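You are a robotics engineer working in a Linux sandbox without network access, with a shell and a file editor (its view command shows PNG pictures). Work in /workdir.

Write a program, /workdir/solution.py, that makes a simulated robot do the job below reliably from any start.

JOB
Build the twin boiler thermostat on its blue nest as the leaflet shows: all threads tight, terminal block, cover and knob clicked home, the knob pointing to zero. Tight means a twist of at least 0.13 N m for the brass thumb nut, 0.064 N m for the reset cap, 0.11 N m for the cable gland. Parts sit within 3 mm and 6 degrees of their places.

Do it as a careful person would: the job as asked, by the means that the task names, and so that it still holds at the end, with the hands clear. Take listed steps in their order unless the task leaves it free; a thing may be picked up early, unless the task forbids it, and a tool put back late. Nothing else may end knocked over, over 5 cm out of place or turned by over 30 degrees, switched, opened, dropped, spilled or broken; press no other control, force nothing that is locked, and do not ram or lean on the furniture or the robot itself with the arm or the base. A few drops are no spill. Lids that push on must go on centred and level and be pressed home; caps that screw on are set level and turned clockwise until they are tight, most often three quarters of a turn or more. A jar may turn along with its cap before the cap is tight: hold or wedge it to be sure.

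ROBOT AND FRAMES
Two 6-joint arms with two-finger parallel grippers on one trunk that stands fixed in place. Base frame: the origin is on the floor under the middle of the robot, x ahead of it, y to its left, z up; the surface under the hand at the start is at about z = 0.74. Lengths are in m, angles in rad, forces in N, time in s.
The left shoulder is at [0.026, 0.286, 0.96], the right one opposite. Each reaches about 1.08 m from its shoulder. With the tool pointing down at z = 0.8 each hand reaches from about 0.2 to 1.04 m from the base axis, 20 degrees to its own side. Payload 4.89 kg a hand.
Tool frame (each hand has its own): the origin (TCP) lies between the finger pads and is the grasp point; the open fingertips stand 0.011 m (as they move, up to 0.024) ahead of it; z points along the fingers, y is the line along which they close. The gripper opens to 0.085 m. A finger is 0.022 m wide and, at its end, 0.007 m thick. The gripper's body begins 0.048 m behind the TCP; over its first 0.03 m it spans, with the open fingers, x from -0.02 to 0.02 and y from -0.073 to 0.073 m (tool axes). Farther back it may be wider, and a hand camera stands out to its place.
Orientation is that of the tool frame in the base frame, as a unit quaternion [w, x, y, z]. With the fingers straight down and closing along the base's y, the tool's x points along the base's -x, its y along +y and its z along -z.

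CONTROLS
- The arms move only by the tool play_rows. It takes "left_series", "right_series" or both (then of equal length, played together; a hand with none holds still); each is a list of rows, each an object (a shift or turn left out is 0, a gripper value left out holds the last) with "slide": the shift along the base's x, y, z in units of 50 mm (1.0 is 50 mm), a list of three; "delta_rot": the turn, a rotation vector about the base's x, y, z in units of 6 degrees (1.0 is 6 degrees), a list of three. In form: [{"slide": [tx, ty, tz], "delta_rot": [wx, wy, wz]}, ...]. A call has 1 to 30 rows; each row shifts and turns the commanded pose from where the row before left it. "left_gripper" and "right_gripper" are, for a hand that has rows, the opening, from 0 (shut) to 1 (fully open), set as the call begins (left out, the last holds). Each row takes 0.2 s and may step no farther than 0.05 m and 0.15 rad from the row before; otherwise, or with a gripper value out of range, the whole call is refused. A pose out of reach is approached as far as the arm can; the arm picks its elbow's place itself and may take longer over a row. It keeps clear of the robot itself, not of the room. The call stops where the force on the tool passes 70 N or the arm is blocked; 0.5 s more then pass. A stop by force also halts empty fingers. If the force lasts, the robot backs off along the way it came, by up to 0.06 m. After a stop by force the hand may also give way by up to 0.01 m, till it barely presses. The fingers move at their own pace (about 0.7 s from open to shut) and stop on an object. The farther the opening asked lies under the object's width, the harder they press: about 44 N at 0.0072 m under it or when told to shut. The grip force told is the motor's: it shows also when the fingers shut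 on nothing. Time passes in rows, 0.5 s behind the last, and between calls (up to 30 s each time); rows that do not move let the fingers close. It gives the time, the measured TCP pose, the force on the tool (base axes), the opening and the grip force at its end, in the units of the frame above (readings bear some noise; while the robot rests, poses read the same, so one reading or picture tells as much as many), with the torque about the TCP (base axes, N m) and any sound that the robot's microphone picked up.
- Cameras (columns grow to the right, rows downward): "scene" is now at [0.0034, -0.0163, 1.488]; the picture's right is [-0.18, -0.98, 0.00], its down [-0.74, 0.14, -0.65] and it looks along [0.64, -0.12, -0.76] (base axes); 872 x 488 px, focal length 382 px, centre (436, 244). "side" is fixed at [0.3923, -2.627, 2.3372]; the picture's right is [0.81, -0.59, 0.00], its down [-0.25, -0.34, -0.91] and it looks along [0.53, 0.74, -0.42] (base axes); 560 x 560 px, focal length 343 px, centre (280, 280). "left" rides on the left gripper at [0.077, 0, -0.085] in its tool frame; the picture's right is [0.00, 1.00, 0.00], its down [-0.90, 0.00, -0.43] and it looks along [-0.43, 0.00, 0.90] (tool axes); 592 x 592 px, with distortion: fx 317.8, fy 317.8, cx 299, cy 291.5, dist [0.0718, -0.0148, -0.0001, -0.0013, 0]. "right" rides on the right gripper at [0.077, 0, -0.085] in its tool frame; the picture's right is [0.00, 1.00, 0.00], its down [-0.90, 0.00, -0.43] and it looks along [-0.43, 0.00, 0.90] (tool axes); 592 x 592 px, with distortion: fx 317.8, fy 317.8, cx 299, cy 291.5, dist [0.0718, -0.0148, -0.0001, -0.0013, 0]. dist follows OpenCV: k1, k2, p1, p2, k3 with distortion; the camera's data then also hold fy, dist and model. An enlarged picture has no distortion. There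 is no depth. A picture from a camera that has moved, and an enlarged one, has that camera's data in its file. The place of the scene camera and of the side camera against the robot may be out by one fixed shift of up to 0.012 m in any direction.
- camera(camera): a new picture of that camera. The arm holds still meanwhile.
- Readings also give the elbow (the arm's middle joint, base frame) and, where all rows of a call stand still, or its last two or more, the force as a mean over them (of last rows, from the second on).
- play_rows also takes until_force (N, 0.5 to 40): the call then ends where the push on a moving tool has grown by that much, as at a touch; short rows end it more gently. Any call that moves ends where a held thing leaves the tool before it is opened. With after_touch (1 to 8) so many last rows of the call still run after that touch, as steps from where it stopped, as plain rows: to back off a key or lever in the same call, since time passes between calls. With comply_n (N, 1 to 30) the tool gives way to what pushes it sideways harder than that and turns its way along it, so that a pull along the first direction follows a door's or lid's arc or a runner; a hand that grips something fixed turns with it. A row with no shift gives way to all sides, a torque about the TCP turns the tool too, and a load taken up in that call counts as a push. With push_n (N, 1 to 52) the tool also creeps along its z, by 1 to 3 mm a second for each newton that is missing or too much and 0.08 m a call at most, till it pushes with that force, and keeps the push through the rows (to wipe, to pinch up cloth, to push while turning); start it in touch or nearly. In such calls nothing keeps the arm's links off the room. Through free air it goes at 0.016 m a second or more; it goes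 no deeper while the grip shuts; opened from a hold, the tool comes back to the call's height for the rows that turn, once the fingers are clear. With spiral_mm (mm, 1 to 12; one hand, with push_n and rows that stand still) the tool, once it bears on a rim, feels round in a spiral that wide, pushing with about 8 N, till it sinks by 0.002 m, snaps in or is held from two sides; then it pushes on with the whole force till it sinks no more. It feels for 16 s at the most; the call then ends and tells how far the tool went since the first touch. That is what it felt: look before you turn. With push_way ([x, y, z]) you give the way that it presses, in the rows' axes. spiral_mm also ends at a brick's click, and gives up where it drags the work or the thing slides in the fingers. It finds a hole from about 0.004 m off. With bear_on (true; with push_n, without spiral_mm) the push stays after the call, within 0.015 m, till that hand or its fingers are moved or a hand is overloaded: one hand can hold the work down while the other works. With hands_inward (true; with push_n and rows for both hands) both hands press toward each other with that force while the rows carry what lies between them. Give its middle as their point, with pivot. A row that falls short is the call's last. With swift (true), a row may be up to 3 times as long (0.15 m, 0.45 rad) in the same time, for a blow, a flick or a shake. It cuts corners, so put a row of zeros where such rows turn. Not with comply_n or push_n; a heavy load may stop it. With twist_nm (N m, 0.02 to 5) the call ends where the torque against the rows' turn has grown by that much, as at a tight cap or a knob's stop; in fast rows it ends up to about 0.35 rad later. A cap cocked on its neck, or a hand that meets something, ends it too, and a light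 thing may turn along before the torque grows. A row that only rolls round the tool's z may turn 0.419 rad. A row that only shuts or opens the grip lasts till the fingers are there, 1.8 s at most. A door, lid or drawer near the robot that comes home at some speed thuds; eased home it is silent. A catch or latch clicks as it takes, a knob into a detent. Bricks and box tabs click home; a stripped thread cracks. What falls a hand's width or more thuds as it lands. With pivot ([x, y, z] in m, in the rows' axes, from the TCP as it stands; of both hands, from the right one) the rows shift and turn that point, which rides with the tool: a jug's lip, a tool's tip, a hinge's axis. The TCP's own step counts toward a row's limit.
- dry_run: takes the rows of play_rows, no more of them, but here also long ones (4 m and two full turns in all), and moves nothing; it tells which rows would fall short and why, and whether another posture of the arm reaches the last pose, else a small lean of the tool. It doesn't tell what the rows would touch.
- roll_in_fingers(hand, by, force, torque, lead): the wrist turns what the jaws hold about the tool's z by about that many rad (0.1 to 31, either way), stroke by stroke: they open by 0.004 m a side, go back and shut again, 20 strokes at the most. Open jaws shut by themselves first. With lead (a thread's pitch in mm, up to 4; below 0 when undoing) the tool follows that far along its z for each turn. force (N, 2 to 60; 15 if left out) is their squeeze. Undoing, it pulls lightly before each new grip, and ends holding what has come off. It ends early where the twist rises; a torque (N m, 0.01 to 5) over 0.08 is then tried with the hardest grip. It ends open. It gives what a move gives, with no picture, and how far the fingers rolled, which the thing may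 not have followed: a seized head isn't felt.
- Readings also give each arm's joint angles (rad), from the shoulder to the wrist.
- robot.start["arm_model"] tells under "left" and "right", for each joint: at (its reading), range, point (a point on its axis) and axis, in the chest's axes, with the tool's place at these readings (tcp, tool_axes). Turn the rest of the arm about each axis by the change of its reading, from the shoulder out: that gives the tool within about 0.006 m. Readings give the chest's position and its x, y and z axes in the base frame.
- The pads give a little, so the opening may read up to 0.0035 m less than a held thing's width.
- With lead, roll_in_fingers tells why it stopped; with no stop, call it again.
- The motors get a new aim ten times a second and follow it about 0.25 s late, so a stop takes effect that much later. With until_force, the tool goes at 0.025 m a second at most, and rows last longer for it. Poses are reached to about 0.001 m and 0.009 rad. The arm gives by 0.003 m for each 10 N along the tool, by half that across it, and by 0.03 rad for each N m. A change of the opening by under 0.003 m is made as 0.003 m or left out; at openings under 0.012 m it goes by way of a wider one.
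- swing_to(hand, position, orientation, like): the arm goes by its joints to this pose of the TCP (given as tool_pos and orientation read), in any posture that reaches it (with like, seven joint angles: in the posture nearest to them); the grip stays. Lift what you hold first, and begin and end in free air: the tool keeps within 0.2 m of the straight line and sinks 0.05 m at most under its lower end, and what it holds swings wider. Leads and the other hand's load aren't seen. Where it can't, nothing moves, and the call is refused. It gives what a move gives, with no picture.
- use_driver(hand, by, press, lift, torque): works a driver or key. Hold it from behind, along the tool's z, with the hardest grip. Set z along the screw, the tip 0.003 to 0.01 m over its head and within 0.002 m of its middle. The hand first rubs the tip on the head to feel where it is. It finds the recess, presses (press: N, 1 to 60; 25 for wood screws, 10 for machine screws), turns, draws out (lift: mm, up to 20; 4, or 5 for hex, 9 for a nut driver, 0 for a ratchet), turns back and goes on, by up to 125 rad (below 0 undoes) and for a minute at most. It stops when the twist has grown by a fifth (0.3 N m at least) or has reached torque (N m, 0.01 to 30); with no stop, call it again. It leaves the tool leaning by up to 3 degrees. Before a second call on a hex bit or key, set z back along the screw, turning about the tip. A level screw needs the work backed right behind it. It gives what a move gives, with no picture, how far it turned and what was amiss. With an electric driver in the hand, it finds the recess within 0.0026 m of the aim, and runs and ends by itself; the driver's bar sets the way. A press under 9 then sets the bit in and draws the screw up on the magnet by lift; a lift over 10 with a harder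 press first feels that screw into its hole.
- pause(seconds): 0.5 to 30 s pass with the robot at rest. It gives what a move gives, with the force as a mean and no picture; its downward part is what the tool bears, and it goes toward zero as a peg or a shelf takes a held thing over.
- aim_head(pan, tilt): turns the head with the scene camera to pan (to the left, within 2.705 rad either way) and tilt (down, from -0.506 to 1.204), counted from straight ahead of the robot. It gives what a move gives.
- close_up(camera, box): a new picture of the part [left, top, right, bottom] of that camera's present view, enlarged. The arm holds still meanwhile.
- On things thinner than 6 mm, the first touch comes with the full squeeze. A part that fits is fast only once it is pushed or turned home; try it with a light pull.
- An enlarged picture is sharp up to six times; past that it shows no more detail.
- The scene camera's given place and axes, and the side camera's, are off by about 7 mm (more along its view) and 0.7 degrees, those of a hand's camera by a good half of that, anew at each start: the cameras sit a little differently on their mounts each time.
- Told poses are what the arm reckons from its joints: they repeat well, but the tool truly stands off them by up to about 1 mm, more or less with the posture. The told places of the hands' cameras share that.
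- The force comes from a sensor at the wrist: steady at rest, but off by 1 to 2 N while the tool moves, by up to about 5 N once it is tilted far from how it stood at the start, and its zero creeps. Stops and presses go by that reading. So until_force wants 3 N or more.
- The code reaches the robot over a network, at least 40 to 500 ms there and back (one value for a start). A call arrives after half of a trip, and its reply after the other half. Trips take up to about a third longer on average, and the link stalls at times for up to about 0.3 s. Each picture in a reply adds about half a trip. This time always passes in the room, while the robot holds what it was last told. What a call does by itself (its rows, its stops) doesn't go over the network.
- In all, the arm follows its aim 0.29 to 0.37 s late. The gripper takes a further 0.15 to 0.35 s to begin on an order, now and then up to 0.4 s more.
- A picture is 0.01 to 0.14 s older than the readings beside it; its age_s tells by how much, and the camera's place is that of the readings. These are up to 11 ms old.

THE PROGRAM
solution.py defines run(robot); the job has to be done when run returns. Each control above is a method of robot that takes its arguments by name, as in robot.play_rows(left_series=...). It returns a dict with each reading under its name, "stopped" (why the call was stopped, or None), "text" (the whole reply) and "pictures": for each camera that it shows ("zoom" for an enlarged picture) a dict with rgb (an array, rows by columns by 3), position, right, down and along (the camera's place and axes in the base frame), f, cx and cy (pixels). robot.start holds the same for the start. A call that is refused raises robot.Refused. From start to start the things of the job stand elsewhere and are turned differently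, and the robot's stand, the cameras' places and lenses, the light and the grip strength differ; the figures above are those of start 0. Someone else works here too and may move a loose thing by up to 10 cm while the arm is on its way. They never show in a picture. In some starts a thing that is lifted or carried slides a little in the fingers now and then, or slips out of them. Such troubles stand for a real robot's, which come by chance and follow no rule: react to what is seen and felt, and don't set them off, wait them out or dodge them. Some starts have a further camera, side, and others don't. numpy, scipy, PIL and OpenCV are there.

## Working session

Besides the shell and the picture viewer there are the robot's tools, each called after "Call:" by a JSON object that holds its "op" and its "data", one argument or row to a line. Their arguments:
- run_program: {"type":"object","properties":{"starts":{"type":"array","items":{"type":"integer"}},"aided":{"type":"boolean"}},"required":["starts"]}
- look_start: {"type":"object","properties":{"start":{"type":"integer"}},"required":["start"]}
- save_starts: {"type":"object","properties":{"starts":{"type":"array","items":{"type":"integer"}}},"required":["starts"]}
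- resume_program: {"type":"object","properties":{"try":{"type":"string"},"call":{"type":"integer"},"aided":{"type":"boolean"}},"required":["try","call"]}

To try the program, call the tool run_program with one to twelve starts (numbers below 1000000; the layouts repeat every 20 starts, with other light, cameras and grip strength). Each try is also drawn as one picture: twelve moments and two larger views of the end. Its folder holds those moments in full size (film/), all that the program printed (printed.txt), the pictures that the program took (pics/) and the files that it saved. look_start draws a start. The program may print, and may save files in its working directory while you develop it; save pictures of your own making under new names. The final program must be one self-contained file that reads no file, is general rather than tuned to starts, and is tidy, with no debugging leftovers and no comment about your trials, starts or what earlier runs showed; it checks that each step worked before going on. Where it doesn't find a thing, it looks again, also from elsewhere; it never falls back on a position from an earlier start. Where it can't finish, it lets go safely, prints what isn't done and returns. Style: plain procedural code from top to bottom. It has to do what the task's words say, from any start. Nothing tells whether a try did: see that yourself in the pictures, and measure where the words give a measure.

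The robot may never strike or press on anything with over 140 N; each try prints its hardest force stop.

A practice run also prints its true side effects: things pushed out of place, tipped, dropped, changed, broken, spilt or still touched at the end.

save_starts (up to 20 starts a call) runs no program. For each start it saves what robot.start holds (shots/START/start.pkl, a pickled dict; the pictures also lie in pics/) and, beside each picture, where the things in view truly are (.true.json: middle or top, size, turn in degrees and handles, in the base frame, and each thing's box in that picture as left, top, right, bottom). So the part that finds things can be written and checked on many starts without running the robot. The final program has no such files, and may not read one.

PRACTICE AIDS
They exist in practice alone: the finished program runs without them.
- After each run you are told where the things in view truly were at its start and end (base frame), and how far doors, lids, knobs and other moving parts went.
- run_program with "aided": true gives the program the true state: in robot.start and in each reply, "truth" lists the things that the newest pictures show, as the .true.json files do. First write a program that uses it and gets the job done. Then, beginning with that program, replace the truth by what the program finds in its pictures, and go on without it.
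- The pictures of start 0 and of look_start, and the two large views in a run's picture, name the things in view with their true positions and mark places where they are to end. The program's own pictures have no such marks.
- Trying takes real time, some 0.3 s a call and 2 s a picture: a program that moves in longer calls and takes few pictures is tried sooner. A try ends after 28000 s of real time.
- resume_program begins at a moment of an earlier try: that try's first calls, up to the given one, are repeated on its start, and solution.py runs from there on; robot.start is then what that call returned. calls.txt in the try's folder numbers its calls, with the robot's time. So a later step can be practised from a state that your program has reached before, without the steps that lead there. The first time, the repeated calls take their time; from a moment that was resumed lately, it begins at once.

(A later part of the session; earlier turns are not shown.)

```bash
cd /workdir; cat src/25_kinds.py src/60_plan.py
```

```text
# ---------------------------------------------------------------- what is known about each kind of part


def tilted(degrees):
    """The direction, in a round part's frame, that points up when it leans by so much."""
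    return np.sin(np.radians(degrees)), 0, np.cos(np.radians(degrees))


def pinch(width, x0, x1, z0, z1, aims=(0,), place=np.eye(4), makeshift=False):
    """Two faces that the pads can press on, across the y of place; aims are places along its x.
    A makeshift one only serves to get a part out of an awkward place."""
    x, z = np.meshgrid(np.linspace(x0, x1, int((x1 - x0) / 2) + 1), np.linspace(z0, z1, int(z1 - z0) + 2))
    return SimpleNamespace(width=width, patch=np.column_stack([x.ravel(), 0 * x.ravel(), z.ravel()]), aims=aims, place=place,
                           makeshift=makeshift)


def kind_of(name, model, turns, mark, pinches, rests=((0, 0, 1),), lean=0.0, flips=(), stands=((0, 0, 1),), holders=()):
    """turns: in how many ways it is the same about its z. mark: colour, size and places of what gives it away in a picture.
    rests, lean: how it is likely to lie. flips: turns that look much alike. stands, holders: where it can be put down."""
    colour, size, *points = mark
    return SimpleNamespace(name=name, model=model, round=turns == ROUND, mark=(colour, size * MM, np.array(points) * MM),
                           turns=np.array([at(yaw=2 * np.pi * i / turns) for i in range(turns)]), pinches=pinches, grasps=None,
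                           rests=unit(rests), lean=lean, flips=np.radians([(0, 0, 0), *flips]), stands=stands, holders=holders)


ROUND, END_FOR_END = 24, [(0, 0, 180)]
ACROSS, UPRIGHT_OR_SIDE = at(yaw=np.pi / 2), [(0, 0, 1), (1, 0, 0)]
OVER_THE_RIM = [frame(turn([side * np.pi / 2, 0, 0]), (0, 0, 35.6 * MM)) for side in (-1, 1)]
KINDS = {kind.name: kind for kind in (
    kind_of('terminal', TERMINAL, 2, ('blue', 14, (0, 0, 8)), [pinch(40, -7, 7, 1, 14.6), pinch(16, -19, 19, 1, 14.6, place=ACROSS)],
            stands=UPRIGHT_OR_SIDE),
    kind_of('cap', CAP, ROUND, ('red', 16, (0, 0, 8)), [pinch(20.8, 0, 0, 0, 15)], stands=UPRIGHT_OR_SIDE),
    kind_of('blade', BLADE, 2, ('copper', 14, (0, 0, 3)), [pinch(17, -22, 22, 0, 8.2, (0, -12, 12)), pinch(44, -8, 8, 0, 8.2, place=ACROSS)],
            stands=[(0, 0, 1), (0, 1, 0)]),
    kind_of('pin', PIN, ROUND, ('red', 9, (0, 0, 16)), [pinch(11.6, 0, 0, 13.1, 20.8)], stands=[tilted(76)],
            holders=[('pin cups', at(0, y, 11.9)) for y in (-25, 25)]),
    kind_of('spring', SPRING, ROUND, ('green', 8, (0, 0, 7)), [pinch(9.6, 0, 0, 0, 13.3)],
            holders=[('spring pegs', at(x, 0, 2.8)) for x in (-25, 25)]),
    kind_of('nut', NUT, ROUND, ('brass', 14, (0, 0, 5)), [pinch(19.7, 0, 0, 1.5, 10.2)], stands=UPRIGHT_OR_SIDE),
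    kind_of('chassis', CHASSIS, 1, ('brass', 5, (48, 0, 60)),
            [pinch(42.2, -20, -4, 4, 19.5, [-12]), pinch(7.7, 0, 0, 25, 54, place=at(48) @ ACROSS, makeshift=True)],
            lean=0.3, flips=END_FOR_END),
    kind_of('bridge', BRIDGE, 1, ('red', 6, (24, 0, 19)),
            [pinch(31.2, -40, 40, 0, 8.3, (0, -15, 15, -30, 30)), pinch(5.8, 0, 0, 10, 34, place=at(-24) @ ACROSS, makeshift=True)],
            lean=0.6, flips=END_FOR_END),
    kind_of('cover', COVER, 1, ('grey', 45, (-40, 0, 36), (0, 0, 36), (40, 0, 36)),
            [pinch(58, -88, 88, 0, 71, (0, -30, 30, -55, 55)), *[pinch(71.2, -88, 88, 16, 29, (0, -30, 30), place) for place in OVER_THE_RIM]],
            rests=[(0, 1, 0), (0, -1, 0), (0, 0, 1)], flips=[(0, 0, 180), (180, 0, 0), (0, 180, 0)],
            stands=[(0, 0, 1), (1, 0, 0), (-1, 0, 0), (0, 1, 0), (0, -1, 0)]),
    kind_of('deck', DECK, 1, ('cream', 25, (0, 0, 7)), [pinch(48, -22, 22, 0, 10, (0, -10, 10)), pinch(44, -24, 24, 0, 10, (0, -10, 10), ACROSS)],
            lean=0.4, flips=END_FOR_END, stands=[(0, 0, 1), (0, 1, 0)]),
    kind_of('sensor', SENSOR, ROUND, ('copper', 5, (0, 0, 10), (0, 0, 21), (0, 0, 32)),
            [pinch(36, 0, 0, 66.5, 72.6), pinch(6.5, 0, 0, 18, 39, makeshift=True)],
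            rests=[tilted(77)], lean=1.5, stands=[tilted(76.5)], holders=[('rack', at(x, 0, 6.5)) for x in (-35, 35)]),
    kind_of('gland', GLAND, ROUND, ('white', 18, (0, 0, 17)), [pinch(22.8, 0, 0, 14, 24.3)], rests=[tilted(91)], lean=0.7,
            flips=[(0, 0, 20), (0, 0, 40)], stands=[tilted(91), (0, 0, 1)], holders=[('gland ring', at(0, 0, 4.7))]),
    kind_of('knob', KNOB, 1, ('dark', 22, (0, 0, 10)), [pinch(28.3, 0, 0, 0, 20.5, place=at(yaw=yaw)) for yaw in (0, -0.6, 0.6)],
            stands=[(0, 0, 1), (1, 0, 0), (-1, 0, 0)]),
    kind_of('bezel', BEZEL, ROUND, (None, 10, (0, 0, 4)), [pinch(44, 0, 0, 0, 7.2)]))}

# The leaflet's steps: the kind of part and its seat in the frame of the chassis, which lies on the nest's towers.
ON_NEST = at(0, 0, 72)
STEPS = [('chassis', at()),
         *[('sensor', at(x, 0, -58.5)) for x in SWITCHES],
         *[('deck', at(x, 0, 19.5)) for x in SWITCHES],
         *[('pin', at(x, 0, 17.3)) for x in SWITCHES],
         *[('blade', at(x, 0, 38)) for x in SWITCHES],
         *[('spring', at(x + 16, 0, 39.5)) for x in SWITCHES],
         ('terminal', at(71, 0, 4)),
         ('bridge', at(-12, 0, 54.2)),
         *[('nut', at(x, 0, 57.8)) for x in POSTS],
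         ('cover', at(0, 0, 4)),
         ('gland', at(65, 0, 71.3)),
         ('cap', at(12, 0, 75.2)),
         ('bezel', at(-36, 0, 75.2)),
         ('knob', at(-36, 0, 77.6, np.pi))]

# Threads: turns, pitch (mm) and the twist that counts as tight (N m). Clicks: how high (mm) the part stands before it is pressed.
THREADS = {'nut': (6, 0.8, 0.13), 'gland': (3, 1.2, 0.11), 'cap': (3, 1.0, 0.064)}
CLICKS = {'terminal': 2.6, 'cover': 0.6, 'knob': 2.8}


# ---------------------------------------------------------------- choosing grasps and places to put things down

FIELD_LOW, FIELD_STEP, FIELD_SIZE = np.array([-76.0, 0.0, -170.0]), np.array([1.0, 0.5, 1.0]), np.array([194, 184, 208])
ROOMY = 10.0


def padded_boxes(gap, closed):
    """The gripper's boxes, with a safety margin around all but the fingers."""
    boxes = gripper_boxes(gap, closed)
    boxes[2:] += [-2, 2, -2, 2, -2, 2]
    return boxes


@lru_cache(maxsize=3)
def gripper_field(gap, closed):
    """Distances, in tenths of a millimetre, from all that the gripper sweeps as it comes in along its z and closes."""
    grid = [low + step * np.arange(size) for low, step, size in zip(FIELD_LOW, FIELD_STEP, FIELD_SIZE)]
    field = np.full(FIELD_SIZE, 10 * ROOMY, np.int8)
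    for x0, x1, y0, y1, _, z1 in padded_boxes(gap, closed):
        x, y, z = (np.clip(10 * np.maximum(low - values, values - high), -50, 10 * ROOMY).astype(np.int8)
                   for values, low, high in zip(grid, (x0, y0, -1000), (x1, y1, z1)))
        np.minimum(field, np.maximum(np.maximum(x[:, None, None], y[:, None]), z), out=field)
    return field


def room_for_gripper(tools, gap, closed, points):
    """For each tool pose, how far (mm) the gripper stays from these points on its way in."""
    field, room = gripper_field(gap, closed), np.full(len(tools), ROOMY)
    if not len(points):
        return room
    scale, points = (1 / (MM * FIELD_STEP)), np.column_stack([points, np.ones(len(points))]).T.astype(np.float32)
    for first in range(0, len(tools), 20):
        local = (np.linalg.inv(tools[first:first + 20])[:, :3] * scale[:, None]).astype(np.float32) @ points
        np.abs(local[:, 1], out=local[:, 1])
        x, y, z = (np.clip(local[:, i] + np.float32(0.5 - FIELD_LOW[i] / FIELD_STEP[i]), 0, FIELD_SIZE[i] - 1).astype(np.int32)
                   for i in range(3))
        room[first:first + 20] = field.take((x * FIELD_SIZE[1] + y) * FIELD_SIZE[2] + z).min(axis=1) / 10
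    return room


def room_over_table(tools, gap, closed):
    """For each tool pose, how far (mm) the gripper stays above the bench."""
    boxes, up = padded_boxes(gap, closed), tools[:, 2, None, :3]
    lowest = np.minimum(up[..., 0] * boxes[:, 0], up[..., 0] * boxes[:, 1]) - np.abs(up[..., 1]) * boxes[:, 3] + up[..., 2] * boxes[:, 5]
    return (tools[:, 2, 3] - cell.table) / MM + lowest.min(axis=1)


def points_near(things, place, reach):
    """Surface points of these things within reach of a place, thinned out with the distance."""
    points = np.concatenate([np.zeros((0, 3))] + [apply(pose, model.cloud) for model, pose in things])
    distance = np.linalg.norm(points - place, axis=1)
    points, size = points[distance < reach], np.where(distance < 0.06, 1.5 * MM, 5 * MM)[distance < reach]
    points, size = points[np.argsort(-points[:, 2])], size[np.argsort(-points[:, 2])]
    cells = (points / size[:, None] + 2000).astype(np.int64) @ [1, 2 ** 14, 2 ** 28]
    return points[np.unique(cells, return_index=True)[1]]


def pinch_grasps(kind, spot):
    """Tool poses that take a part by one of its pinches, in the part's frame: (pose, cost, lean away from the part's z)."""
    found = []
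    for tilt, roll, aim in product(np.radians([-7, 7, *range(-180, 180, 15)]), (0,) if kind.round else (0, np.pi), spot.aims):
        rot = turn([0, tilt, 0]) @ DOWN @ turn([0, 0, roll])
        middle = np.array([aim, 0, spot.patch[:, 2].mean()])
        local = (spot.patch - middle) @ rot
        square = abs(np.sin(2 * tilt)) < 0.01
        depths = (3.5, 4.5, 5.5, 6.5, 8, 10, 13, 17, 22, 28) if square else (3.7, 4.5, 6.5, 9, 13, 18, 26)
        for side in (0,) if square or spot.width > 50 else (0, -6, 6):
            under = local[np.abs(local[:, 0] - side) < 10.1]
            for depth in (12, 20) if spot.width > 50 else depths:
                tip = under[:, 2].min() + depth
                pressed = under[under[:, 2] < tip - 0.4]
                if tip < under[:, 2].max() + 8:
                    pose = spot.place @ frame(rot, (middle + rot @ [side, 0, tip - fingertip(spot.width)]) * MM)
                    lever = np.linalg.norm(apply(spot.place, (middle + rot @ pressed.mean(axis=0)) * MM)[:2]) / MM
                    hold = 8 / min(depth, 20) + 5 / np.clip(np.linalg.norm(np.ptp(pressed, axis=0)), 1, 20)
                    lean = np.pi if spot.makeshift else angle(pose[:3, 2], -UP)
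                    found.append((pose, hold + lever / 25 + abs(side) / 15 + 4 * spot.makeshift, lean))
    return found


def grasps_of(kind):
    """All grasps of a kind of part in which the gripper touches it with the pads alone."""
    if kind.grasps is None:
        rows = []
        for spot in kind.pinches:
            grasps = pinch_grasps(kind, spot)
            room = room_for_gripper(np.array([g[0] for g in grasps]), spot.width + 6, spot.width + 3, kind.model.cloud)
            rows += [(*grasp, spot.width) for grasp, free in zip(grasps, room) if free >= 0.9]
        kind.grasps = SimpleNamespace(**dict(zip(('poses', 'costs', 'leans', 'widths'), map(np.array, zip(*rows)))))
    return kind.grasps


def levelled(kind, pose):
    """The same pose, with a round part rolled so that its y lies level, or along the nest's if it stands upright."""
    if not kind.round:
        return pose
    axis = pose[:3, 2]
    y = unit(np.cross(UP, axis)) if abs(axis[2]) < 0.99 else unit(np.cross(axis, cell.nest[:3, 0]))
    return frame(np.column_stack([np.cross(y, axis), y, axis]), pose[:3, 3])


def stop_at(pose, base=None, seat=False, drop=0.0, slack=0.0):
    """A place for a part. base: the fixture that it is to go into or onto there. drop: how far it may still sink when let go.
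    slack: for the place where it lies now, how deep it may seem to reach into its neighbours on the way out."""
    return SimpleNamespace(pose=pose, base=base, seat=seat, drop=drop, slack=slack, costs=None)


def base_things(name):
    """A fixture and the parts that are built onto it."""
    built = [(part.kind.model, part.pose) for part in cell.parts if part.seated and name == 'nest']
    return [cell.fixtures[name], *built] if name else []


def on_nest(part, height=0.0):
    """Whether a loose part lies on the nest or close up to it, reaching higher than height."""
    points = apply(inverse(cell.nest) @ part.pose, part.kind.model.cloud)
    return np.any((np.abs(points[:, 0]) < 0.112) & (np.abs(points[:, 1]) < 0.046) & (points[:, 2] > height))


def base_of(part):
    """The name of the fixture that a loose part sits in or on, or None."""
    for name, place in part.kind.holders:
        if apart(part.kind, part.pose, cell.fixtures[name][1] @ place) < 8 * MM:
            return name
    return 'nest' if on_nest(part, ON_NEST[2, 3]) else None


def tools_at(kind, grasps, stop):
    """The tool's poses at a stop, for each grasp and each turn of the part."""
    return (levelled(kind, stop.pose) @ kind.turns)[None] @ grasps.poses[:, None]


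def rate_stop(kind, grasps, stop, things, maps):
    """Note at a stop, for each hand, grasp and turn of the part, what it costs to be there."""
    poses = tools_at(kind, grasps, stop)
    stop.costs = np.full((2, *poses.shape[:2]), np.inf, np.float32)
    points = points_near(things, apply(stop.pose, kind.model.middle), 0.19 + kind.model.radius)
    most_lean = np.pi if not stop.seat else 0.01 if kind.name in THREADS or kind.name in CLICKS else 0.27
    lift = frame(np.zeros((3, 3)), max(0.09, (kind.model.high[2] + 0.05) * bool(stop.base)) * UP) - frame(np.zeros((3, 3)))
    for width in np.unique(grasps.widths):
        wanted = (grasps.widths == width) & (grasps.leans <= most_lean)
        i, j = np.nonzero(wanted[:, None] & (poses[..., 2, 2] < -0.45))
        room = room_over_table(poses[i, j], width + 6, width + 3)
        i, j, room = i[room > 1], j[room > 1], room[room > 1]
        tools, costs = poses[i, j], []
        for hand in SIDE:
            joints, able, balls = posture(hand, tools)
            able &= posture(hand, tools + lift)[1] & posture(hand, tools @ at(z=-85))[1]
            able &= np.all(balls[..., 2] > maps[1][grid_index(balls)] + ARM_RADIUS + 0.01, axis=1)
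            strain = 0.06 * joints[:, 5] ** 2 + 0.3 / np.maximum(joints[:, 2], 0.1) + 2 * np.maximum(joints[:, 2] - 2.3, 0)
            costs.append(np.where(able, strain + 3 * (1 + tools[:, 2, 2]) + 0.1 * (hand != cell.working), np.inf))
        tried = np.isfinite(costs).any(axis=0)
        room[tried] = np.minimum(room[tried], room_for_gripper(tools[tried], width + 6, width + 3, points))
        stop.costs[:, i, j] = np.array(costs) + np.where(room >= 1, 1.5 / np.clip(room, 1, 7), np.inf)
    stop.costs += 8 * stop.seat * grasps.leans[:, None] + 0.5 * (not stop.base)


def part_passes(model, pose, way, things, margin, length=0.12):
    """Whether a part can go from this pose along way without coming nearer to these things than margin.
    A margin below zero counts from how deep it seems to reach into them already."""
    points = points_near(things, apply(pose, model.middle) + length / 2 * way, model.radius + length / 2 + 0.01)
    moved = np.concatenate([points - way * k for k in np.arange(0.003, length, 0.006)])
    if margin < 0:
        margin = min(margin, clearance(model, apply(inverse(pose), points), MM).min(initial=0) + margin / 2)
    return clearance(model, apply(inverse(pose), moved), max(margin, 0) + MM).min(initial=1) > margin


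def way_out(kind, stop, tool_pose, width, others):
    """A direction in which the gripper can take the part away from a stop (or, turned about, bring it there), or None."""
    back, points = -tool_pose[:3, 2], points_near(others, tool_pose[:3, 3], 0.25)
    flat = unit(back * [1, 1, 0])
    around = [thing for thing in others if not any(thing[1] is pose for _, pose in base_things(stop.base))]
    for way in [UP] + ([back, unit(flat + 0.3 * UP)] if stop.slack and back[2] < 0.98 else []):
        swept = np.array([shifted(tool_pose, way * k) for k in np.arange(0.004, 0.12, 0.006)])
        if room_for_gripper(swept, width + 6, width + 3, points).min() > 0.5 \
                and part_passes(kind.model, stop.pose, way, around, -stop.slack if stop.slack else 1.5 * MM):
            return way
    return None


def free_spots(things, count=7):
    """Places on the bench that lie far from everything, in the order of their room."""
    x, y = np.meshgrid(np.arange(-0.46, 0.461, 0.01), np.arange(-0.13, 0.221, 0.01))
    places = apply(cell.nest, np.column_stack([x.ravel(), y.ravel(), 0 * x.ravel()]))
    heights = skylines(things, 0)[0]
    room = cv2.distanceTransform(np.uint8(heights < cell.table + MM), cv2.DIST_L2, 5)[grid_index(places)] * GRID
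    room, spots = np.minimum(room, y.ravel() - BENCH_FRONT) - 0.05 * np.abs(x.ravel()), []
    for _ in range(count):
        spots.append(places[room.argmax()])
        room[np.linalg.norm(places - spots[-1], axis=1) < 0.13] = -1
    return spots


def resting_stops(kind, things):
    """The kind's empty holders, and poses on free spots of the bench."""
    stops = [stop_at(shifted(cell.fixtures[name][1] @ place, 2.5 * MM * UP), name, drop=2.5 * MM) for name, place in kind.holders]
    stops = [stop for stop in stops if overlap(kind.model, stop.pose, [t for t in things if t is not cell.fixtures[stop.base]]) < 0.5 * MM]
    for spot, up in product(free_spots(things), kind.stands):
        for yaw in [0] if kind.round and up[2] == 1 else np.arange(0, 2 * np.pi, np.pi / 4):
            rot = cell.nest[:3, :3] @ turn(UP * yaw) @ aligning(unit(up), UP)
            pose = frame(rot, spot - (rot @ kind.model.middle) * [1, 1, 0] - (kind.model.corners @ rot[2]).min() * UP)
            points = points_near(things, spot, kind.model.radius + 0.03)
            if not len(points) or clearance(kind.model, apply(inverse(pose), points), 0.012).min() > 0.01:
                stops.append(stop_at(pose))
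    return stops


def cheapest_chain(kind, stops, goals):
    """The cheapest chain of moves from the first stop to one of the goals: [(from, to, hand, grasp)], and its cost."""
    best = np.array([stop.costs.min(axis=2) for stop in stops], np.float32).reshape(len(stops), -1)
    costs = np.tile(grasps_of(kind).costs, 2).astype(np.float32) + 4
    totals, chains, open_ones = np.where(np.arange(len(stops)) == 0, 0, np.inf), {0: []}, np.ones(len(stops), bool)
    while np.isfinite(totals[open_ones]).any():
        here = np.where(open_ones, totals, np.inf).argmin()
        if any(stops[here] is goal for goal in goals):
            return chains[here], totals[here]
        open_ones[here] = False
        moves = best + (best[here] + costs)
        for there in np.flatnonzero(totals[here] + moves.min(axis=1) < totals):
            totals[there] = totals[here] + moves[there].min()
            chains[there] = chains[here] + [(stops[here], stops[there], *divmod(moves[there].argmin(), len(costs) // 2))]
    return None, np.inf


def checked_move(kind, chain, things, maps):
    """The first move of a chain if every move's ways in and out are free; what is not free is struck off."""
    moves, grasps = [], grasps_of(kind)
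    for source, target, hand, grasp in chain:
        ends, width = [], grasps.widths[grasp]
        for stop in (source, target):
            tools = tools_at(kind, grasps, stop)
            pose = tools[grasp, stop.costs[hand, grasp].argmin()]
            way = way_out(kind, stop, pose, width, things)
            if way is None or clear_pose(list(SIDE)[hand], pose, -pose[:3, 2] if stop is source else UP, width + 6, 0.06, maps) is None:
                alike = (tools[..., :3, 2] @ pose[:3, 2] > 0.995) & (tools[..., :3, 0] @ pose[:3, 0] > 0.96)
                stop.costs[slice(None) if way is None else hand, alike] = np.inf
                return None
            ends.append((pose, way))
        (take, way), (leave, _) = ends
        moves.append(SimpleNamespace(hand=list(SIDE)[hand], width=width, take=take, way=way,
                                     wanted=leave @ inverse(take) @ source.pose, target=target))
    return moves[0]


def plan_move(part, goals, things):
    """The next move that takes a part toward one of the goals, by way of other stops where need be; or None."""
    kind, grasps, maps, flight = part.kind, grasps_of(part.kind), skylines(things, 0.005), flight_maps()
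    stops = [stop_at(part.pose, base_of(part), slack=1.2 * MM * (1 + part.stuck)), *goals]
    rate_stop(kind, grasps, stops[0], things, maps)
    for hand, pose in part.shunned:
        alike = np.abs(np.einsum('gtij,ij->gtj', tools_at(kind, grasps, stops[0])[..., :3, :3], pose[:3, :3])).min(axis=2) > 0.93
        stops[0].costs += 4 * alike * np.where(np.array(list(SIDE)) == hand, 1, 0.5)[:, None, None]
    if not np.isfinite(stops[0].costs).any():
        return None
    for direct in (True, False):
        stops += [] if direct else resting_stops(kind, things)
        for stop in stops:
            if stop.costs is None:
                rate_stop(kind, grasps, stop, things, maps)
        for _ in range(60):
            chain, cost = cheapest_chain(kind, stops, goals)
            if chain is None or direct and cost > 16:
                break
            move = checked_move(kind, chain, things, flight)
            if move:
                return move
    return None


def plan_push(part, things):
    """A stroke of the shut fingers that pushes a part out of a place where it can't be gripped; or None."""
    model, middle, own = part.kind.model, apply(part.pose, part.kind.model.middle), apply(part.pose, part.kind.model.cloud[::3])
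    points, maps, flight, plans = points_near(things, middle, 0.3), skylines(things, 0.005), flight_maps(), []
    tools = np.array([frame(turn(UP * heading) @ turn([0, tilt, 0]) @ DOWN, middle)
                      for heading in np.arange(0, 2 * np.pi, np.pi / 8) for tilt in np.radians([0, -20, 20, -40, 40, -55, 55])])
    tools[:, 2, 3] += max(own[:, 2].min() - cell.table, 0) + (2.5 - room_over_table(tools, 4, 4)) * MM
    tools[:, :2, 3] -= fingertip(4) * MM * tools[:, :2, 2]
    tall = points_near(things, middle, 0.4)
    tall = cKDTree(tall[tall[:, 2] > own[:, 2].max()])
    for heading in np.arange(0, 2 * np.pi, np.pi / 8):
        way = turn(UP * heading)[:, 0]
        if not part_passes(model, part.pose, way, things, -1.2 * MM, 0.05):
            continue
        starts, step = tools.copy(), frame(pos=0.002 * way) - np.eye(4)
        for _ in range(int(model.radius / 0.002) + 30):
            starts[room_for_gripper(starts, 4, 4, own) < 2] -= step
        for count in range(0, 25, 3):
            starts = starts[room_for_gripper(starts + count * step, 4, 4, points) >= 1]
        for hand in SIDE if len(starts) else ():
            _, able, balls = posture(hand, starts)
            able &= posture(hand, starts + 24 * step)[1] & np.all(balls[..., 2] > maps[1][grid_index(balls)] + ARM_RADIUS + 0.02, axis=1)
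            gain = min(tall.query(middle + 0.045 * way)[0], 0.08) / 0.03 - (hand != cell.working) * 0.1
            plans += [(gain - start[2, 2], hand, start, way) for start in starts[able]]
    for _, hand, start, way in sorted(plans, key=lambda plan: -plan[0]):
        entry = clear_pose(hand, start, -start[:3, 2], 4, 0.03, flight)
        if entry is not None:
            return SimpleNamespace(hand=hand, entry=entry, start=start, shift=0.048 * way)
    return None


def plan_for_held(part, things):
    """A move that puts the held part down, as it now sits between the fingers, in a holder or on the bench; or None."""
    grasps = SimpleNamespace(poses=inverse(part.in_hand)[None], widths=np.array([part.width]), leans=np.zeros(1))
    stops, maps, hand = resting_stops(part.kind, things), skylines(things, 0.005), list(SIDE).index(part.hand)
    for stop in stops:
        rate_stop(part.kind, grasps, stop, things, maps)
    stop = min(stops, key=lambda other: other.costs[hand].min(), default=None)
    if stop is None or np.isinf(stop.costs[hand].min()):
        return None
    return SimpleNamespace(wanted=tools_at(part.kind, grasps, stop)[0, stop.costs[hand, 0].argmin()] @ part.in_hand, target=stop)
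```

```bash
cd /workdir; cat dev/harness.py dev/mock.py dev/mockall.sh dev/noplan.py dev/build.sh; cat /tmp/a.py
```

```text
# ================================================================ DEV HARNESS
import os, sys, pickle, time, glob
sys.path.insert(0,'/workdir/dev')
np.set_printoptions(precision=2,suppress=True,linewidth=170)
_src=open('/workdir/dev/env.py').read(); exec(_src[_src.index('def overlay'):_src.index('def rectify')])
H=SimpleNamespace(cmd={},n=0,t=0,log=open('log.txt','w'),pic=0,start=int(os.getcwd().split('start')[-1].split('_')[0]),t0=time.time(),last=None)
os.makedirs('ov',exist_ok=True); os.makedirs('vw',exist_ok=True)
_print=print
def print(*a,**k):
    _print(*a,**k); _print(*a,file=H.log,flush=True)
def log(*a): _print(*a,file=H.log,flush=True)
_order=order
def order(name,**a):
    hh=a.get('hand') or a.get('camera') or ('left' if 'left_series' in a else 'right')
    raw=lambda:frame(Rotation.from_quat(np.roll(cell.reading[hh+'_orientation'],-1)).as_matrix(),cell.reading[hh+'_tool_pos'])
    if hh in SIDE and hh not in H.cmd: H.cmd[hh]=raw()
    r=_order(name,**a); err=''
    if hh in SIDE:
        for row in a.get(hh+'_series',[]): H.cmd[hh]=frame(turn(np.radians(6*np.array(row.get('delta_rot',[0,0,0.]))))@H.cmd[hh][:3,:3],H.cmd[hh][:3,3]+.05*np.array(row.get('slide',[0,0,0.])))
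        err=f"e{(raw()-H.cmd[hh])[:3,3]*1000}{np.degrees(rotvec(raw()[:3,:3]@H.cmd[hh][:3,:3].T))}"
        if r['stopped'] or 'push_n' in a or name=='roll_in_fingers' or np.linalg.norm((raw()-H.cmd[hh])[:3,3])>.005: H.cmd[hh]=raw(); err+='!'
        if name=='close_up': log('      pic',err)
    H.n+=1; H.t=r.get('t',H.t); H.last=r
    if name!='close_up':
        h=a.get('hand') or ('left' if 'left_series' in a else 'right')
        rest={k:(len(v) if k.endswith('series') else round(v,3) if isinstance(v,float) else v) for k,v in a.items()}
        extra={k:v for k,v in r.items() if not k.startswith(('left','right','chest','head','pictures','text','truth')) and k!='t' and v}
        p=apply(inverse(cell.nest),tool(h)[:3,3])*1000 if cell.nest is not None else 0
        log(f"    #{H.n} {H.t:.1f} {name} {rest} -> {p} F{np.array(r[h+'_ft_force']).round(1)} Tz{r[h+'_wrist_torque'][2]:.3f} gap{finger_gap(h):.1f} g{r[h+'_gripper_force']:.0f} {err}",{k:str(v)[:90] for k,v in extra.items()} or '')
        if name!='play_rows' or 'push_n' in a or 'twist_nm' in a or 'ound' in r['text'] or ('!' in err and not r['stopped']): log('       |',' / '.join(l for l in r['text'].split('\n') if not l.startswith(('left_','right_','chest','head','t:','truth')))[:700])
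    return r
MODELS={id(k.model):n for n,k in KINDS.items()}; MODELS.update({id(m):n for n,(m,_) in FIXTURES.items()})
def delta(new,old,model):
    d=(apply(new,model.middle)-apply(old,model.middle))*1000; return f"d{d} r{np.degrees(rotvec(new[:3,:3]@old[:3,:3].T))}"
def snap(tag,view,items,others=()):
    im=overlay(view,items,None,420,others,k=1,rad=9); cv2.putText(im,f'{H.n} {tag}',(3,14),0,.5,(0,255,255),1,cv2.LINE_AA)
    H.pic+=1; cv2.imwrite(f'ov/{H.n:04d}_{H.pic:04d}_{tag.split()[0]}.jpg',im,[cv2.IMWRITE_JPEG_QUALITY,85])
def dump(tag,**kw):
    def enc(x):
        if isinstance(x,SimpleNamespace) and hasattr(x,'rgb'):
            return dict(view=1,png=cv2.imencode('.jpg',x.rgb[...,::-1],[cv2.IMWRITE_JPEG_QUALITY,97,cv2.IMWRITE_JPEG_SAMPLING_FACTOR,cv2.IMWRITE_JPEG_SAMPLING_FACTOR_444])[1],f=x.f,centre=x.centre,told=x.told,camera=x.camera,blockers=enc(x.blockers),tool=getattr(x,'tool',None),gap=finger_gap(x.camera) if x.camera in SIDE else 0)
        if isinstance(x,SimpleNamespace) and hasattr(x,'slabs'): return ('model',MODELS.get(id(x),'leaflet' if x is LEAFLET else 'panel' if x is BACK_PANEL else 'room' if x is LEAFLET_ROOM else 'gripper'))
        if isinstance(x,(list,tuple)): return [enc(y) for y in x]
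        return x
    pickle.dump(dict({k:enc(v) for k,v in kw.items()},mount=dict(MOUNT_ERROR),cream=dict(CREAM),nest=cell.nest),open(f'vw/{H.n:04d}_{H.pic:04d}_{tag}.pkl','wb'))
def where(kind,pose):
    q=inverse(cell.nest)@pose; return f"{(apply(q,kind.model.middle)*1000).round(0)} up{q[2,:3].round(2)}"
def stamp(): return f"[{H.n} t{H.t:.0f} r{time.time()-H.t0:.0f}]"
def wrap():
    def deco(g):
        name=g.__name__[2:]; f=globals()[name]
        def w(*a,**k): return g(f,*a,**k)
        globals()[name]=w
    return deco
def caller(k=3): return sys._getframe(k).f_code.co_name
def parts_state(): return [{**{k:v for k,v in vars(p).items() if k!='trace'},'kind':p.kind.name} for p in cell.parts]
H.quiet=False
@wrap()
def w_refit(f,kind,pose,views,reach,spread,others=()):
    new,s=f(kind,pose,views,reach,spread,others); ride=views[-1].told is CAMERA_MOUNT
    log(f"      fit {kind.name}{' in hand' if ride else ''} v{len(views)} {delta(new,pose,kind.model)} s{s:.2f}"+(f" at {apply(new,kind.model.middle)*1000}" if ride else ''))
    if not H.quiet:
        snap(f"{kind.name}{' hand' if ride else ''} {s:.2f}",views[-1],[(kind.model,new)],others); dump(kind.name,views=views,pose=pose,new=new,others=others,ride=ride)
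    return new,s
@wrap()
def w_fit_group(f,things,pivot,views,reach,spread,others=()):
    m,s=f(things,pivot,views,reach,spread,others)
    if caller()!='fit_pose':
        log(f"      group v{len(views)} d{(apply(m,pivot[:3,3])-pivot[:3,3])*1000} r{np.degrees(rotvec(m[:3,:3]))} s{s:.2f}")
        snap(f'group {s:.2f}',views[-1],[(a,m@b) for a,b in things]); dump('group',views=views,things=things,pivot=pivot,motion=m)
    elif caller(4)=='look_in_hand': H.scores.append(s)
    return m,s
@wrap()
def w_picture_in_hand(f,part):
    H.view=f(part); return H.view
@wrap()
def w_look_in_hand(f,part):
    H.scores=[]; old,trace=part.in_hand,part.trace; H.view=None; s=f(part); pads=at(z=fingertip(part.width)-3); sh=(part.in_hand@inverse(old)@pads-pads)[:3,3]/MM
    msg=f"      in hand {part.kind.name} {s} scores {np.array(H.scores)} pads{sh} r{np.degrees(rotvec(part.in_hand[:3,:3]@old[:3,:3].T))} n{len(trace.points)}{'' if trace is not part.kind.model else ' MODEL'} gap{finger_gap(part.hand):.1f}"
    (print if not s or old is not part.in_hand else log)(msg)
    if H.view is not None: snap(f'trace {part.kind.name} {s}',H.view,[(trace,part.in_hand)]); dump('trace',views=[H.view],kind=part.kind.name,old=old,new=part.in_hand,width=part.width)
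    return s
@wrap()
def w_plan_push(f,part,things):
    m=f(part,things); print(' ',stamp(),'PUSH',part.kind.name,where(part.kind,part.pose),m and (m.hand,m.start[:3,2].round(2),(cell.nest[:3,:3].T@m.shift*1000).round())); return m
@wrap()
def w_travel(f,hand,goal,gap=None):
    n=H.n; r=f(hand,goal,gap)
    if not r: print('      travel failed',hand,caller(3),H.n-n,'calls',H.last and H.n>n and (H.last['stopped'] or H.last['text'][:160]))
    return r
@wrap()
def w_plan_move(f,part,goals,things):
    t=time.time(); m=f(part,goals,things)
    tl=lambda T:f"{np.degrees(np.arccos(min(1,-T[2,2]))):.0f}"
    if m is None: print(' ',stamp(),'NO PLAN',part.kind.name,where(part.kind,part.pose),f'{time.time()-t:.0f}s'); dump('noplan',parts=parts_state(),leaflet=cell.walls[0][1],index=[p is part for p in cell.parts].index(True))
    else: print(f"  {stamp()} {part.kind.name} {where(part.kind,part.pose)} {m.hand} w{m.width:.0f} z{apply(inverse(part.pose)@m.take,[0,0,fingertip(m.width)*MM])[2]*1000:.1f} {tl(m.take)}>{tl(m.wanted@inverse(part.pose)@m.take)} way{m.way[2]:.1f} to {'SEAT' if m.target.seat else m.target.base or where(part.kind,m.target.pose)} {time.time()-t:.0f}s")
    return m
@wrap()
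def w_take(f,part,plan):
    r=f(part,plan)
    if not r: print('   ',stamp(),'TAKE FAILED',part.kind.name,'lost' if part.pose is None else 'held' if cell.held else 'replan')
    return r
@wrap()
def w_put(f,part,plan):
    r=f(part,plan)
    if not r: print('   ',stamp(),'PUT FAILED',part.kind.name,'lost' if part.pose is None else 'held' if cell.held else 'down')
    return r
@wrap()
def w_height_over(f,part,wanted):
    h=f(part,wanted); H.heights.append(round(h,2)); return h
@wrap()
def w_insert(f,part,wanted,plan):
    H.heights=[]; n=H.n; r=f(part,wanted,plan); off=(tool(part.hand)@part.in_hand-wanted)[:2,3]*1000
    (log if r and H.n-n<2 and not plan.target.seat else print)(f"      insert {part.kind.name} {r} h{list(dict.fromkeys(map(float,H.heights)))} off{off} calls{H.n-n}"); return r
@wrap()
def w_tighten(f,part,place,least):
    n=H.n; r=f(part,place,least); print(f"      tighten {part.kind.name} {r:.3f} calls{H.n-n}"); return r
@wrap()
def w_spin(f,hand,by,rest=0,**k):
    r=f(hand,by,rest,**k)
    if 'twist_nm' in k: H.turned=getattr(H,'turned',0)+r
    return r
@wrap()
def w_screw_down(f,part):
    H.turned=0; r=f(part); print(f"      screw {part.kind.name} {r} turned {H.turned:.2f}"); return r
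@wrap()
def w_stayed(f,part,wanted,exactly):
    r=f(part,wanted,exactly); (log if r else print)(f"      stayed {part.kind.name} {r}",delta(part.pose,wanted,part.kind.model) if r else '',[s for s in cell.sounds if s]); return r
@wrap()
def w_search(f,kind,views,low,high,known,anyhow=False):
    t=time.time(); r=f(kind,views,low,high,known,anyhow)
    (log if r and not H.surveyed and r.edges>.5 else print)(f"      search {kind.name}{' anyhow' if anyhow else ''} {time.time()-t:.0f}s",f"e{r.edges:.2f} c{r.colours:.2f} {where(kind,r.pose)}" if r else None)
    if r:
        m=kind.model; v=max(views_of(m,r.pose,views),key=lambda v:len(sampled_skin(v,m,r.pose,known)[0])/len(m.skin)+share_in_view(v,m,r.pose))
        H.pic+=1; cv2.imwrite(f'ov/{H.n:04d}_{H.pic:04d}_search.jpg',overlay(v,[(m,r.pose)],1.3,420,known,rad=9),[cv2.IMWRITE_JPEG_QUALITY,85])
    return r
H.surveyed=False
@wrap()
def w_take_stock(f,views,low,high,wanted=None):
    dump('stock',views=views,low=low,high=high,parts=parts_state(),leaflet=cell.walls[0][1],wanted=wanted and wanted.kind.name,offset=dict(cell.offset))
    before=[p.pose for p in cell.parts]; H.quiet=True; f(views,low,high,wanted); H.quiet=False
    for p,b in zip(cell.parts,before):
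        if b is not None and (p.pose is None or apart(p.kind,p.pose,b)>2*MM): print('      stock:',p.kind.name,'was',where(p.kind,b),'now',p.pose is not None and where(p.kind,p.pose))
@wrap()
def w_look_for(f,part):
    print('   ',stamp(),'LOOK FOR',part.kind.name,part.last is not None and where(part.kind,part.last),'tumbled'*part.tumbled); f(part)
    print('   ',stamp(),'->',part.pose is not None and where(part.kind,part.pose))
@wrap()
def w_set_aside(f,part):
    print('   ',stamp(),'SET ASIDE',part.kind.name,f'gap{finger_gap(part.hand):.1f}'); f(part)
@wrap()
def w_press_on(f,part,place):
    print('   ',stamp(),'PRESS ON',part.kind.name); f(part,place)
@wrap()
def w_calibrate(f,hand,views):
    r=f(hand,views); print('calibrate',hand,len(views),f'{r[2]:.2f}',np.degrees(r[1]),MOUNT_ERROR[hand][:3,3]*1000,np.degrees(rotvec(MOUNT_ERROR[hand][:3,:3]))); return r
@wrap()
def w_next_move(f,parts,seat):
    checkpoint()
    if H.t>H.limit or os.path.exists('/workdir/STOP'): raise SystemExit('time guard')
    return f(parts,seat)
H.limit=2600
def checkpoint():
    st={k:v for k,v in vars(cell).items() if k not in('robot','parts','walls','fixtures','reading')}
    st['parts']=parts_state(); st['leaflet']=cell.walls[0][1]
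    os.makedirs('/workdir/keep/ck',exist_ok=True); pickle.dump((st,dict(MOUNT_ERROR),dict(CREAM),H.n),open(f'/workdir/keep/ck/{H.start}_{H.t:.2f}.pkl','wb'))
    log(f'CHECKPOINT call {H.n} t {H.t:.2f}')
def restore(robot):
    H.t=robot.start['t']
    if H.t==0: return False
    f=min(glob.glob(f'/workdir/keep/ck/{H.start}_*.pkl'),key=lambda f:abs(float(f.split('_')[-1][:-4])-H.t)); print('restore',f,H.t)
    st,m,c,H.n=pickle.load(open(f,'rb')); MOUNT_ERROR.update(m); CREAM.update(c); lf=st.pop('leaflet'); parts=st.pop('parts'); vars(cell).update(st); set_nest(cell.nest)
    cell.walls=[(LEAFLET,lf),(BACK_PANEL,cell.nest)]; cell.parts=[SimpleNamespace(**{**vars(new_part(None)),**p,'kind':KINDS[p['kind']]}) for p in parts]
    return True
def rss():
    import resource; return resource.getrusage(resource.RUSAGE_SELF).ru_maxrss//1024
@wrap()
def w_survey_bench(f):
    r=restore(cell.robot) or f(); H.skip=sum(p.seated for p in cell.parts); H.surveyed=True
    print(stamp(),'surveyed',r,'missing',[p.kind.name for p in cell.parts if p.pose is None],'rss',rss(),'nest',cell.nest[:3,3],np.degrees(rotvec(cell.nest[:3,:3]))[2].round(1)); return r
@wrap()
def w_build_in(f,kind,seat):
    if H.skip: H.skip-=1; return True
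    for _ in range(2):
        try: return f(kind,seat)
        except Exception:
            import traceback; print('EXCEPTION',traceback.format_exc())
            if cell.held is not None: set_aside(cell.held)
    return False
@wrap()
def w_run(f,robot):
    try: f(robot)
    except SystemExit as e: print('ABORT',e)
    print(stamp(),'end rss',rss())
"""logic smoke test: kinematic fake robot, vision stubbed, random failures"""
exec(open('/workdir/dev/env.py').read())
import random,collections
L=int(sys.argv[1]); P=float(sys.argv[2]); random.seed(int(sys.argv[3]) if len(sys.argv)>3 else 0)
bad=lambda k=1:random.random()<P*k
class R:
    class Refused(Exception): pass
    def __init__(s):
        s.start=pickle.load(open(f'/workdir/shots/{L}/start.pkl','rb')); s.t=0; s.n=0; s.turned=0
        s.T={h:frame(Rotation.from_quat(np.roll(s.start[h+'_orientation'],-1)).as_matrix(),s.start[h+'_tool_pos']) for h in SIDE}; s.gap={h:.085 for h in SIDE}
    def rep(s,stopped=None,tq=0,**k):
        s.n+=1; r=dict(stopped=stopped,t=s.t,pictures={},**k)
        for h in SIDE: r.update({h+'_tool_pos':s.T[h][:3,3].tolist(),h+'_orientation':np.roll(Rotation.from_matrix(s.T[h][:3,:3]).as_quat(),1).tolist(),h+'_finger_gap':s.gap[h],h+'_ft_force':[0,0,0],h+'_wrist_torque':[0,0,tq]})
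        return r
    def play_rows(s,**a):
        h='left' if 'left_series' in a else 'right'; rows=a[h+'_series']; assert 1<=len(rows)<=30; st=None; s.t+=.7+.2*len(rows); json.dumps(a)
        if h+'_gripper' in a:
            g=a[h+'_gripper']*.085; p=cell.held or s.part
            s.gap[h]=g if p is None or g>p.width*MM else 0 if s.gap[h]==0 or bad(.3) and not cell.held else p.width*MM
        for r in rows:
            d=np.array(r['slide'])*.05; w=np.radians(6*np.array(r['delta_rot'])); roll=np.linalg.norm(np.cross(w,s.T[h][:3,2]))<1e-3 and np.linalg.norm(d)<1e-6
            assert np.linalg.norm(d)<=.05 and np.linalg.norm(w)<=(.419 if roll else .15),(d,w)
            s.T[h]=frame(turn(w)@s.T[h][:3,:3],s.T[h][:3,3]+d)
            if 'twist_nm' in a:
                s.turned+=np.linalg.norm(w)
                if s.turned>THREADS[cell.held.kind.name][0]*6.28 or bad(.02): st='twist'; break
        if cell.held is None: s.turned=0
        if 'until_force' in a and sys._getframe(5).f_code.co_name in('insert','press_on'):
            s.T[h][2,3]+=.007+(.008 if bad(2) else 0); st='force'
        elif 'until_force' in a and bad(.2): st='force'
        if cell.held and 'until_force' not in a and len(rows)>4 and 'twist_nm' not in a and bad(.1): s.gap[h]=0; st='left the tool'; print('   DROP')
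        if 'spiral_mm' in a and bad(5): s.T[h][2,3]-=.008
        return s.rep(st,.2 if cell.held and s.gap[h]<(cell.held.width+1)*MM and (s.turned>THREADS.get(cell.held.kind.name,(99,))[0]*6.28 or bad(.1)) else 0,**({'heard':'snap'} if 'push_n' in a and not bad(4) else {}))
    def roll_in_fingers(s,**a): json.dumps(a); assert abs(a['by'])<=31; print('   undo',a); s.turned=0; return s.rep()
    def close_up(s,camera,box):
        s.t+=.3; E=s.T[camera]@CAMERA_MOUNT; json.dumps(box); assert min(box)>=0 and max(box)<=592
        r=s.rep(); r['pictures']={'zoom':dict(rgb=np.zeros((8,8,3),np.uint8),position=E[:3,3],right=E[:3,0],down=E[:3,1],along=E[:3,2],f=600,cx=4,cy=4)}; return r
robot=R(); robot.part=None
if os.path.exists(f'/workdir/keep/survey/state{L}.pkl'):
    _d=pickle.load(open(f'/workdir/keep/survey/state{L}.pkl','rb')); lf,found,N=_d['leaflet'],_d['parts'],_d['nest']; cal={h:(0,N) for h in SIDE}
else: cal=pickle.load(open(f'/workdir/keep/survey/cal{L}.pkl','rb')); lf,found=pickle.load(open(f'/workdir/keep/survey/found{L}.pkl','rb'))
calibrate=lambda h,v:(print('cal',h,len(v)) or cal[h][1],np.zeros(2),.7); balance=lambda h,v:0; find_leaflet=lambda v:lf; find_nest=lambda v:cal['right'][1]
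fit_pose_real=fit_pose
def refit(kind,pose,views,*a): return pose,(.2 if bad(.5) else .8)
colour_score=lambda *a:1; traced=lambda *a:None; nudged=lambda p,v:p.pose; views_of=lambda *a:[]
def look_in_hand(p):
    if bad(): p.in_hand=at(z=2.5)@p.in_hand
    return holding(p) and not bad(.3)
_fg=fit_group
def fit_group(things,*a): return _fg(things,*a) if not cell.parts else (np.eye(4),.8)
def search(kind,views,low,high,known,anyhow=False):
    assert len(views)>=2,len(views)
    for n,p in found:
        if n==kind.name and overlap(kind.model,p,known)<.003 and not any(np.allclose(p[:2,3],q[:2,3],atol=.003) for m,q in known if m is kind.model):
            return SimpleNamespace(pose=p,edges=.7,score=1) if not bad() else None
_take=take
def take(part,plan):
    robot.part=part; r=_take(part,plan); print(f'[{robot.n} t{robot.t:.0f} r{time.time()-t0:.0f}]',part.kind.name,plan.hand,'->',plan.target.base,'ok' if r else 'TAKE FAILED',flush=True); return r
for _n in('push_clear','set_aside','look_for','press_on','move_away','pictures_around','bench_pictures'):
    def _w(f,n):
        def g(*a): r=f(*a); print('   ',n,a[0].kind.name if a and hasattr(a[0],'kind') else '',len(r) if isinstance(r,list) else ''); return r
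        return g
    globals()[_n]=_w(globals()[_n],_n)
_rt=route
def route(*a):
    r=_rt(*a)
    if r is None: print('    noroute',a[0],posture(a[0],np.array(a[1:3]))[0].round(2).tolist())
    return r
_nm=next_move
def next_move(parts,seat):
    r=_nm(parts,seat)
    if r[1] is None or r[0].kind is not parts[0].kind:
        f=f'/tmp/noplan{L}_{robot.n}.pkl'; print('    dump',f)
        pickle.dump(dict(parts=[{**{k:v for k,v in vars(p).items() if k!='trace'},'kind':p.kind.name} for p in cell.parts],leaflet=cell.walls[0][1],index=[p is parts[0] for p in cell.parts].index(True),nest=cell.nest),open(f,'wb'))
    return r
t0=time.time(); run(robot)
import resource; print('rss',resource.getrusage(0).ru_maxrss//1024)
#!/bin/bash
# mockall.sh P seed layouts...
cd /workdir; export OMP_NUM_THREADS=1 OPENBLAS_NUM_THREADS=1; P=$1; S=$2; shift; shift
printf '%s\n' "$@" | xargs -P2 -I{} sh -c "timeout 500 python3 dev/mock.py {} $P $S > /tmp/mk{}.txt 2>&1"
for L in "$@"; do echo "== $L: $(grep -c ' ok' /tmp/mk$L.txt) $(grep -v ' ok' /tmp/mk$L.txt | grep -v -e '^cal' -e bench_pic -e pictures_around| tr -s ' ' | tr '\n' ';' | cut -c1-600) || $(grep 'None ok' /tmp/mk$L.txt | awk '{print $4}' | tr '\n' ' ') $(grep ' ok' /tmp/mk$L.txt | tail -1)"; done
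exec(open('/workdir/dev/world.py').read())
def load_state(f):
    d=pickle.load(open(f,'rb')); set_nest(d['nest']); cell.table=d['nest'][2,3]; cell.walls=[(LEAFLET,d['leaflet']),(BACK_PANEL,cell.nest)]
    cell.parts=[SimpleNamespace(**{**vars(new_part(None)),**p,'kind':KINDS[p['kind']]}) for p in d['parts']]; return cell.parts[d['index']]
def name_of(p): return ([n for n,(m,q) in cell.fixtures.items() if q is p]+[q.kind.name for q in cell.parts if q.pose is p]+['wall'])[0]
_w=way_out
def way_out(kind,stop,tp,width,others):
    r=_w(kind,stop,tp,width,others)
    if r is None:
        around=[thing for thing in others if not any(thing[1] is pose for _, pose in base_things(stop.base))]
        swept=np.array([shifted(tp,UP*k) for k in np.arange(0.004,0.12,0.006)])
        print('    no way',stop.base,'slack' if stop.slack else '',tl(tp),'part:',[name_of(p) for m,p in around if not part_passes(kind.model,stop.pose,UP,[(m,p)],-stop.slack if stop.slack else 1.5*MM)],
              'hand:',[name_of(p) for m,p in others if room_for_gripper(swept,width+6,width+3,points_near([(m,p)],tp[:3,3],.25)).min()<=.5])
    return r
if __name__=='__main__':
  for f in sys.argv[1:]:
    part=load_state(f); kind=part.kind; g=grasps_of(kind); things=obstacles(part); maps=skylines(things,.005); print(f,kind.name,where(kind,part.pose),part.base)
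    s=stop_at(part.pose); rate_stop(kind,g,s,things,maps); ok=np.isfinite(s.costs).any(axis=2); print('  source ok',ok.sum(1),'leans',np.unique(np.degrees(g.leans[ok.any(0)]).round()))
    if not ok.any():
        for t in things:
            s=stop_at(part.pose); rest=[o for o in things if o is not t]; rate_stop(kind,g,s,rest,skylines(rest,.005))
            if np.isfinite(s.costs).any(): print('    free without',name_of(t[1]))
    seat=cell.nest@ON_NEST@STEPS[sum(p.seated for p in cell.parts)][1]
    s2=stop_at(seat,'nest',True); rate_stop(kind,g,s2,things,maps); oks=np.isfinite(s2.costs).any(axis=2); print('  seat ok',oks.sum(1),[np.unique(np.degrees(g.leans[o]).round()) for o in oks],'common',(ok&oks).sum(1))
    for r in resting_stops(kind,things)[:3]:
        rate_stop(kind,g,r,things,maps); ok2=np.isfinite(r.costs).any(axis=2); print('   ',r.base,ok2.sum(1),[np.unique(np.degrees(g.leans[o]).round()) for o in ok2],'common',(ok&ok2).sum(1),'with seat',(ok2&oks).sum(1))
    m=plan_move(part,[s2],things); print('  plan',m and (m.hand,m.target.base))
#!/bin/bash
# build.sh [main file] [extra python line]
cd /workdir; cat src/*.py > solution.py
if [ -n "$1" ]; then cat dev/harness.py dev/$1.py >> solution.py; echo "$2" >> solution.py; fi
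python3 -m py_compile solution.py
exec(open('/workdir/dev/vw.py').read())
import collections; rng=np.random.default_rng(0); R=collections.defaultdict(list)
for run in sys.argv[1:]:
    log=open(glob.glob(f'runs/{run}*/log.txt')[0]).read().split('\n'); firsts=set()
    lastn=None
    for i,l in enumerate(log):
        if l.startswith('CHECKPOINT'): want=True
        if l.startswith('    #'): lastn=int(l.split()[0][1:])
        if l.startswith('      fit ') and ' v1 ' in l and 'in hand' not in l and globals().get('want'): firsts.add(lastn+1); want=False
    seen=set()
    for f in files(run):
        nm=f.split('_')[-1][:-4]; n=int(os.path.basename(f)[:4])
        if nm not in KINDS or n not in firsts or n in seen: continue
        seen.add(n); d=loadvw(f); k=KINDS[nm]; p=new_part(k); obstacles=lambda *a:d.others
        p.pose=d.new; s,q=fitted(p,p.pose,d.views,3*MM); c=colour_score(k,q,d.views,d.others)
        off=[]
        for dist in (8,16,60):
            a=rng.uniform(0,7); p.pose=shifted(q,np.array([np.cos(a),np.sin(a),0])*dist*MM); s0=fitted(p,p.pose,d.views,3*MM)[0]; s1,q1=fitted(p,nudged(p,d.views),d.views,3*MM)
            off+=[s0,s1,apart(k,q1,q)/MM]
        R[nm].append([s,c,*off])
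        if s<.5 or max(off[0],off[3],off[6])>.42 or off[7]>.45: print(run,n,nm,np.round(R[nm][-1],2))
for nm,r in R.items():
    r=np.array(r); print(nm,len(r),'true',np.percentile(r[:,0],[0,20,50]).round(2),'col',r[:,1].min().round(2),'false max',r[:,[2,5,8,9]].max(0).round(2),'roam ok',(r[:,4]<2).mean().round(2),(r[:,7]<2).mean().round(2))
```

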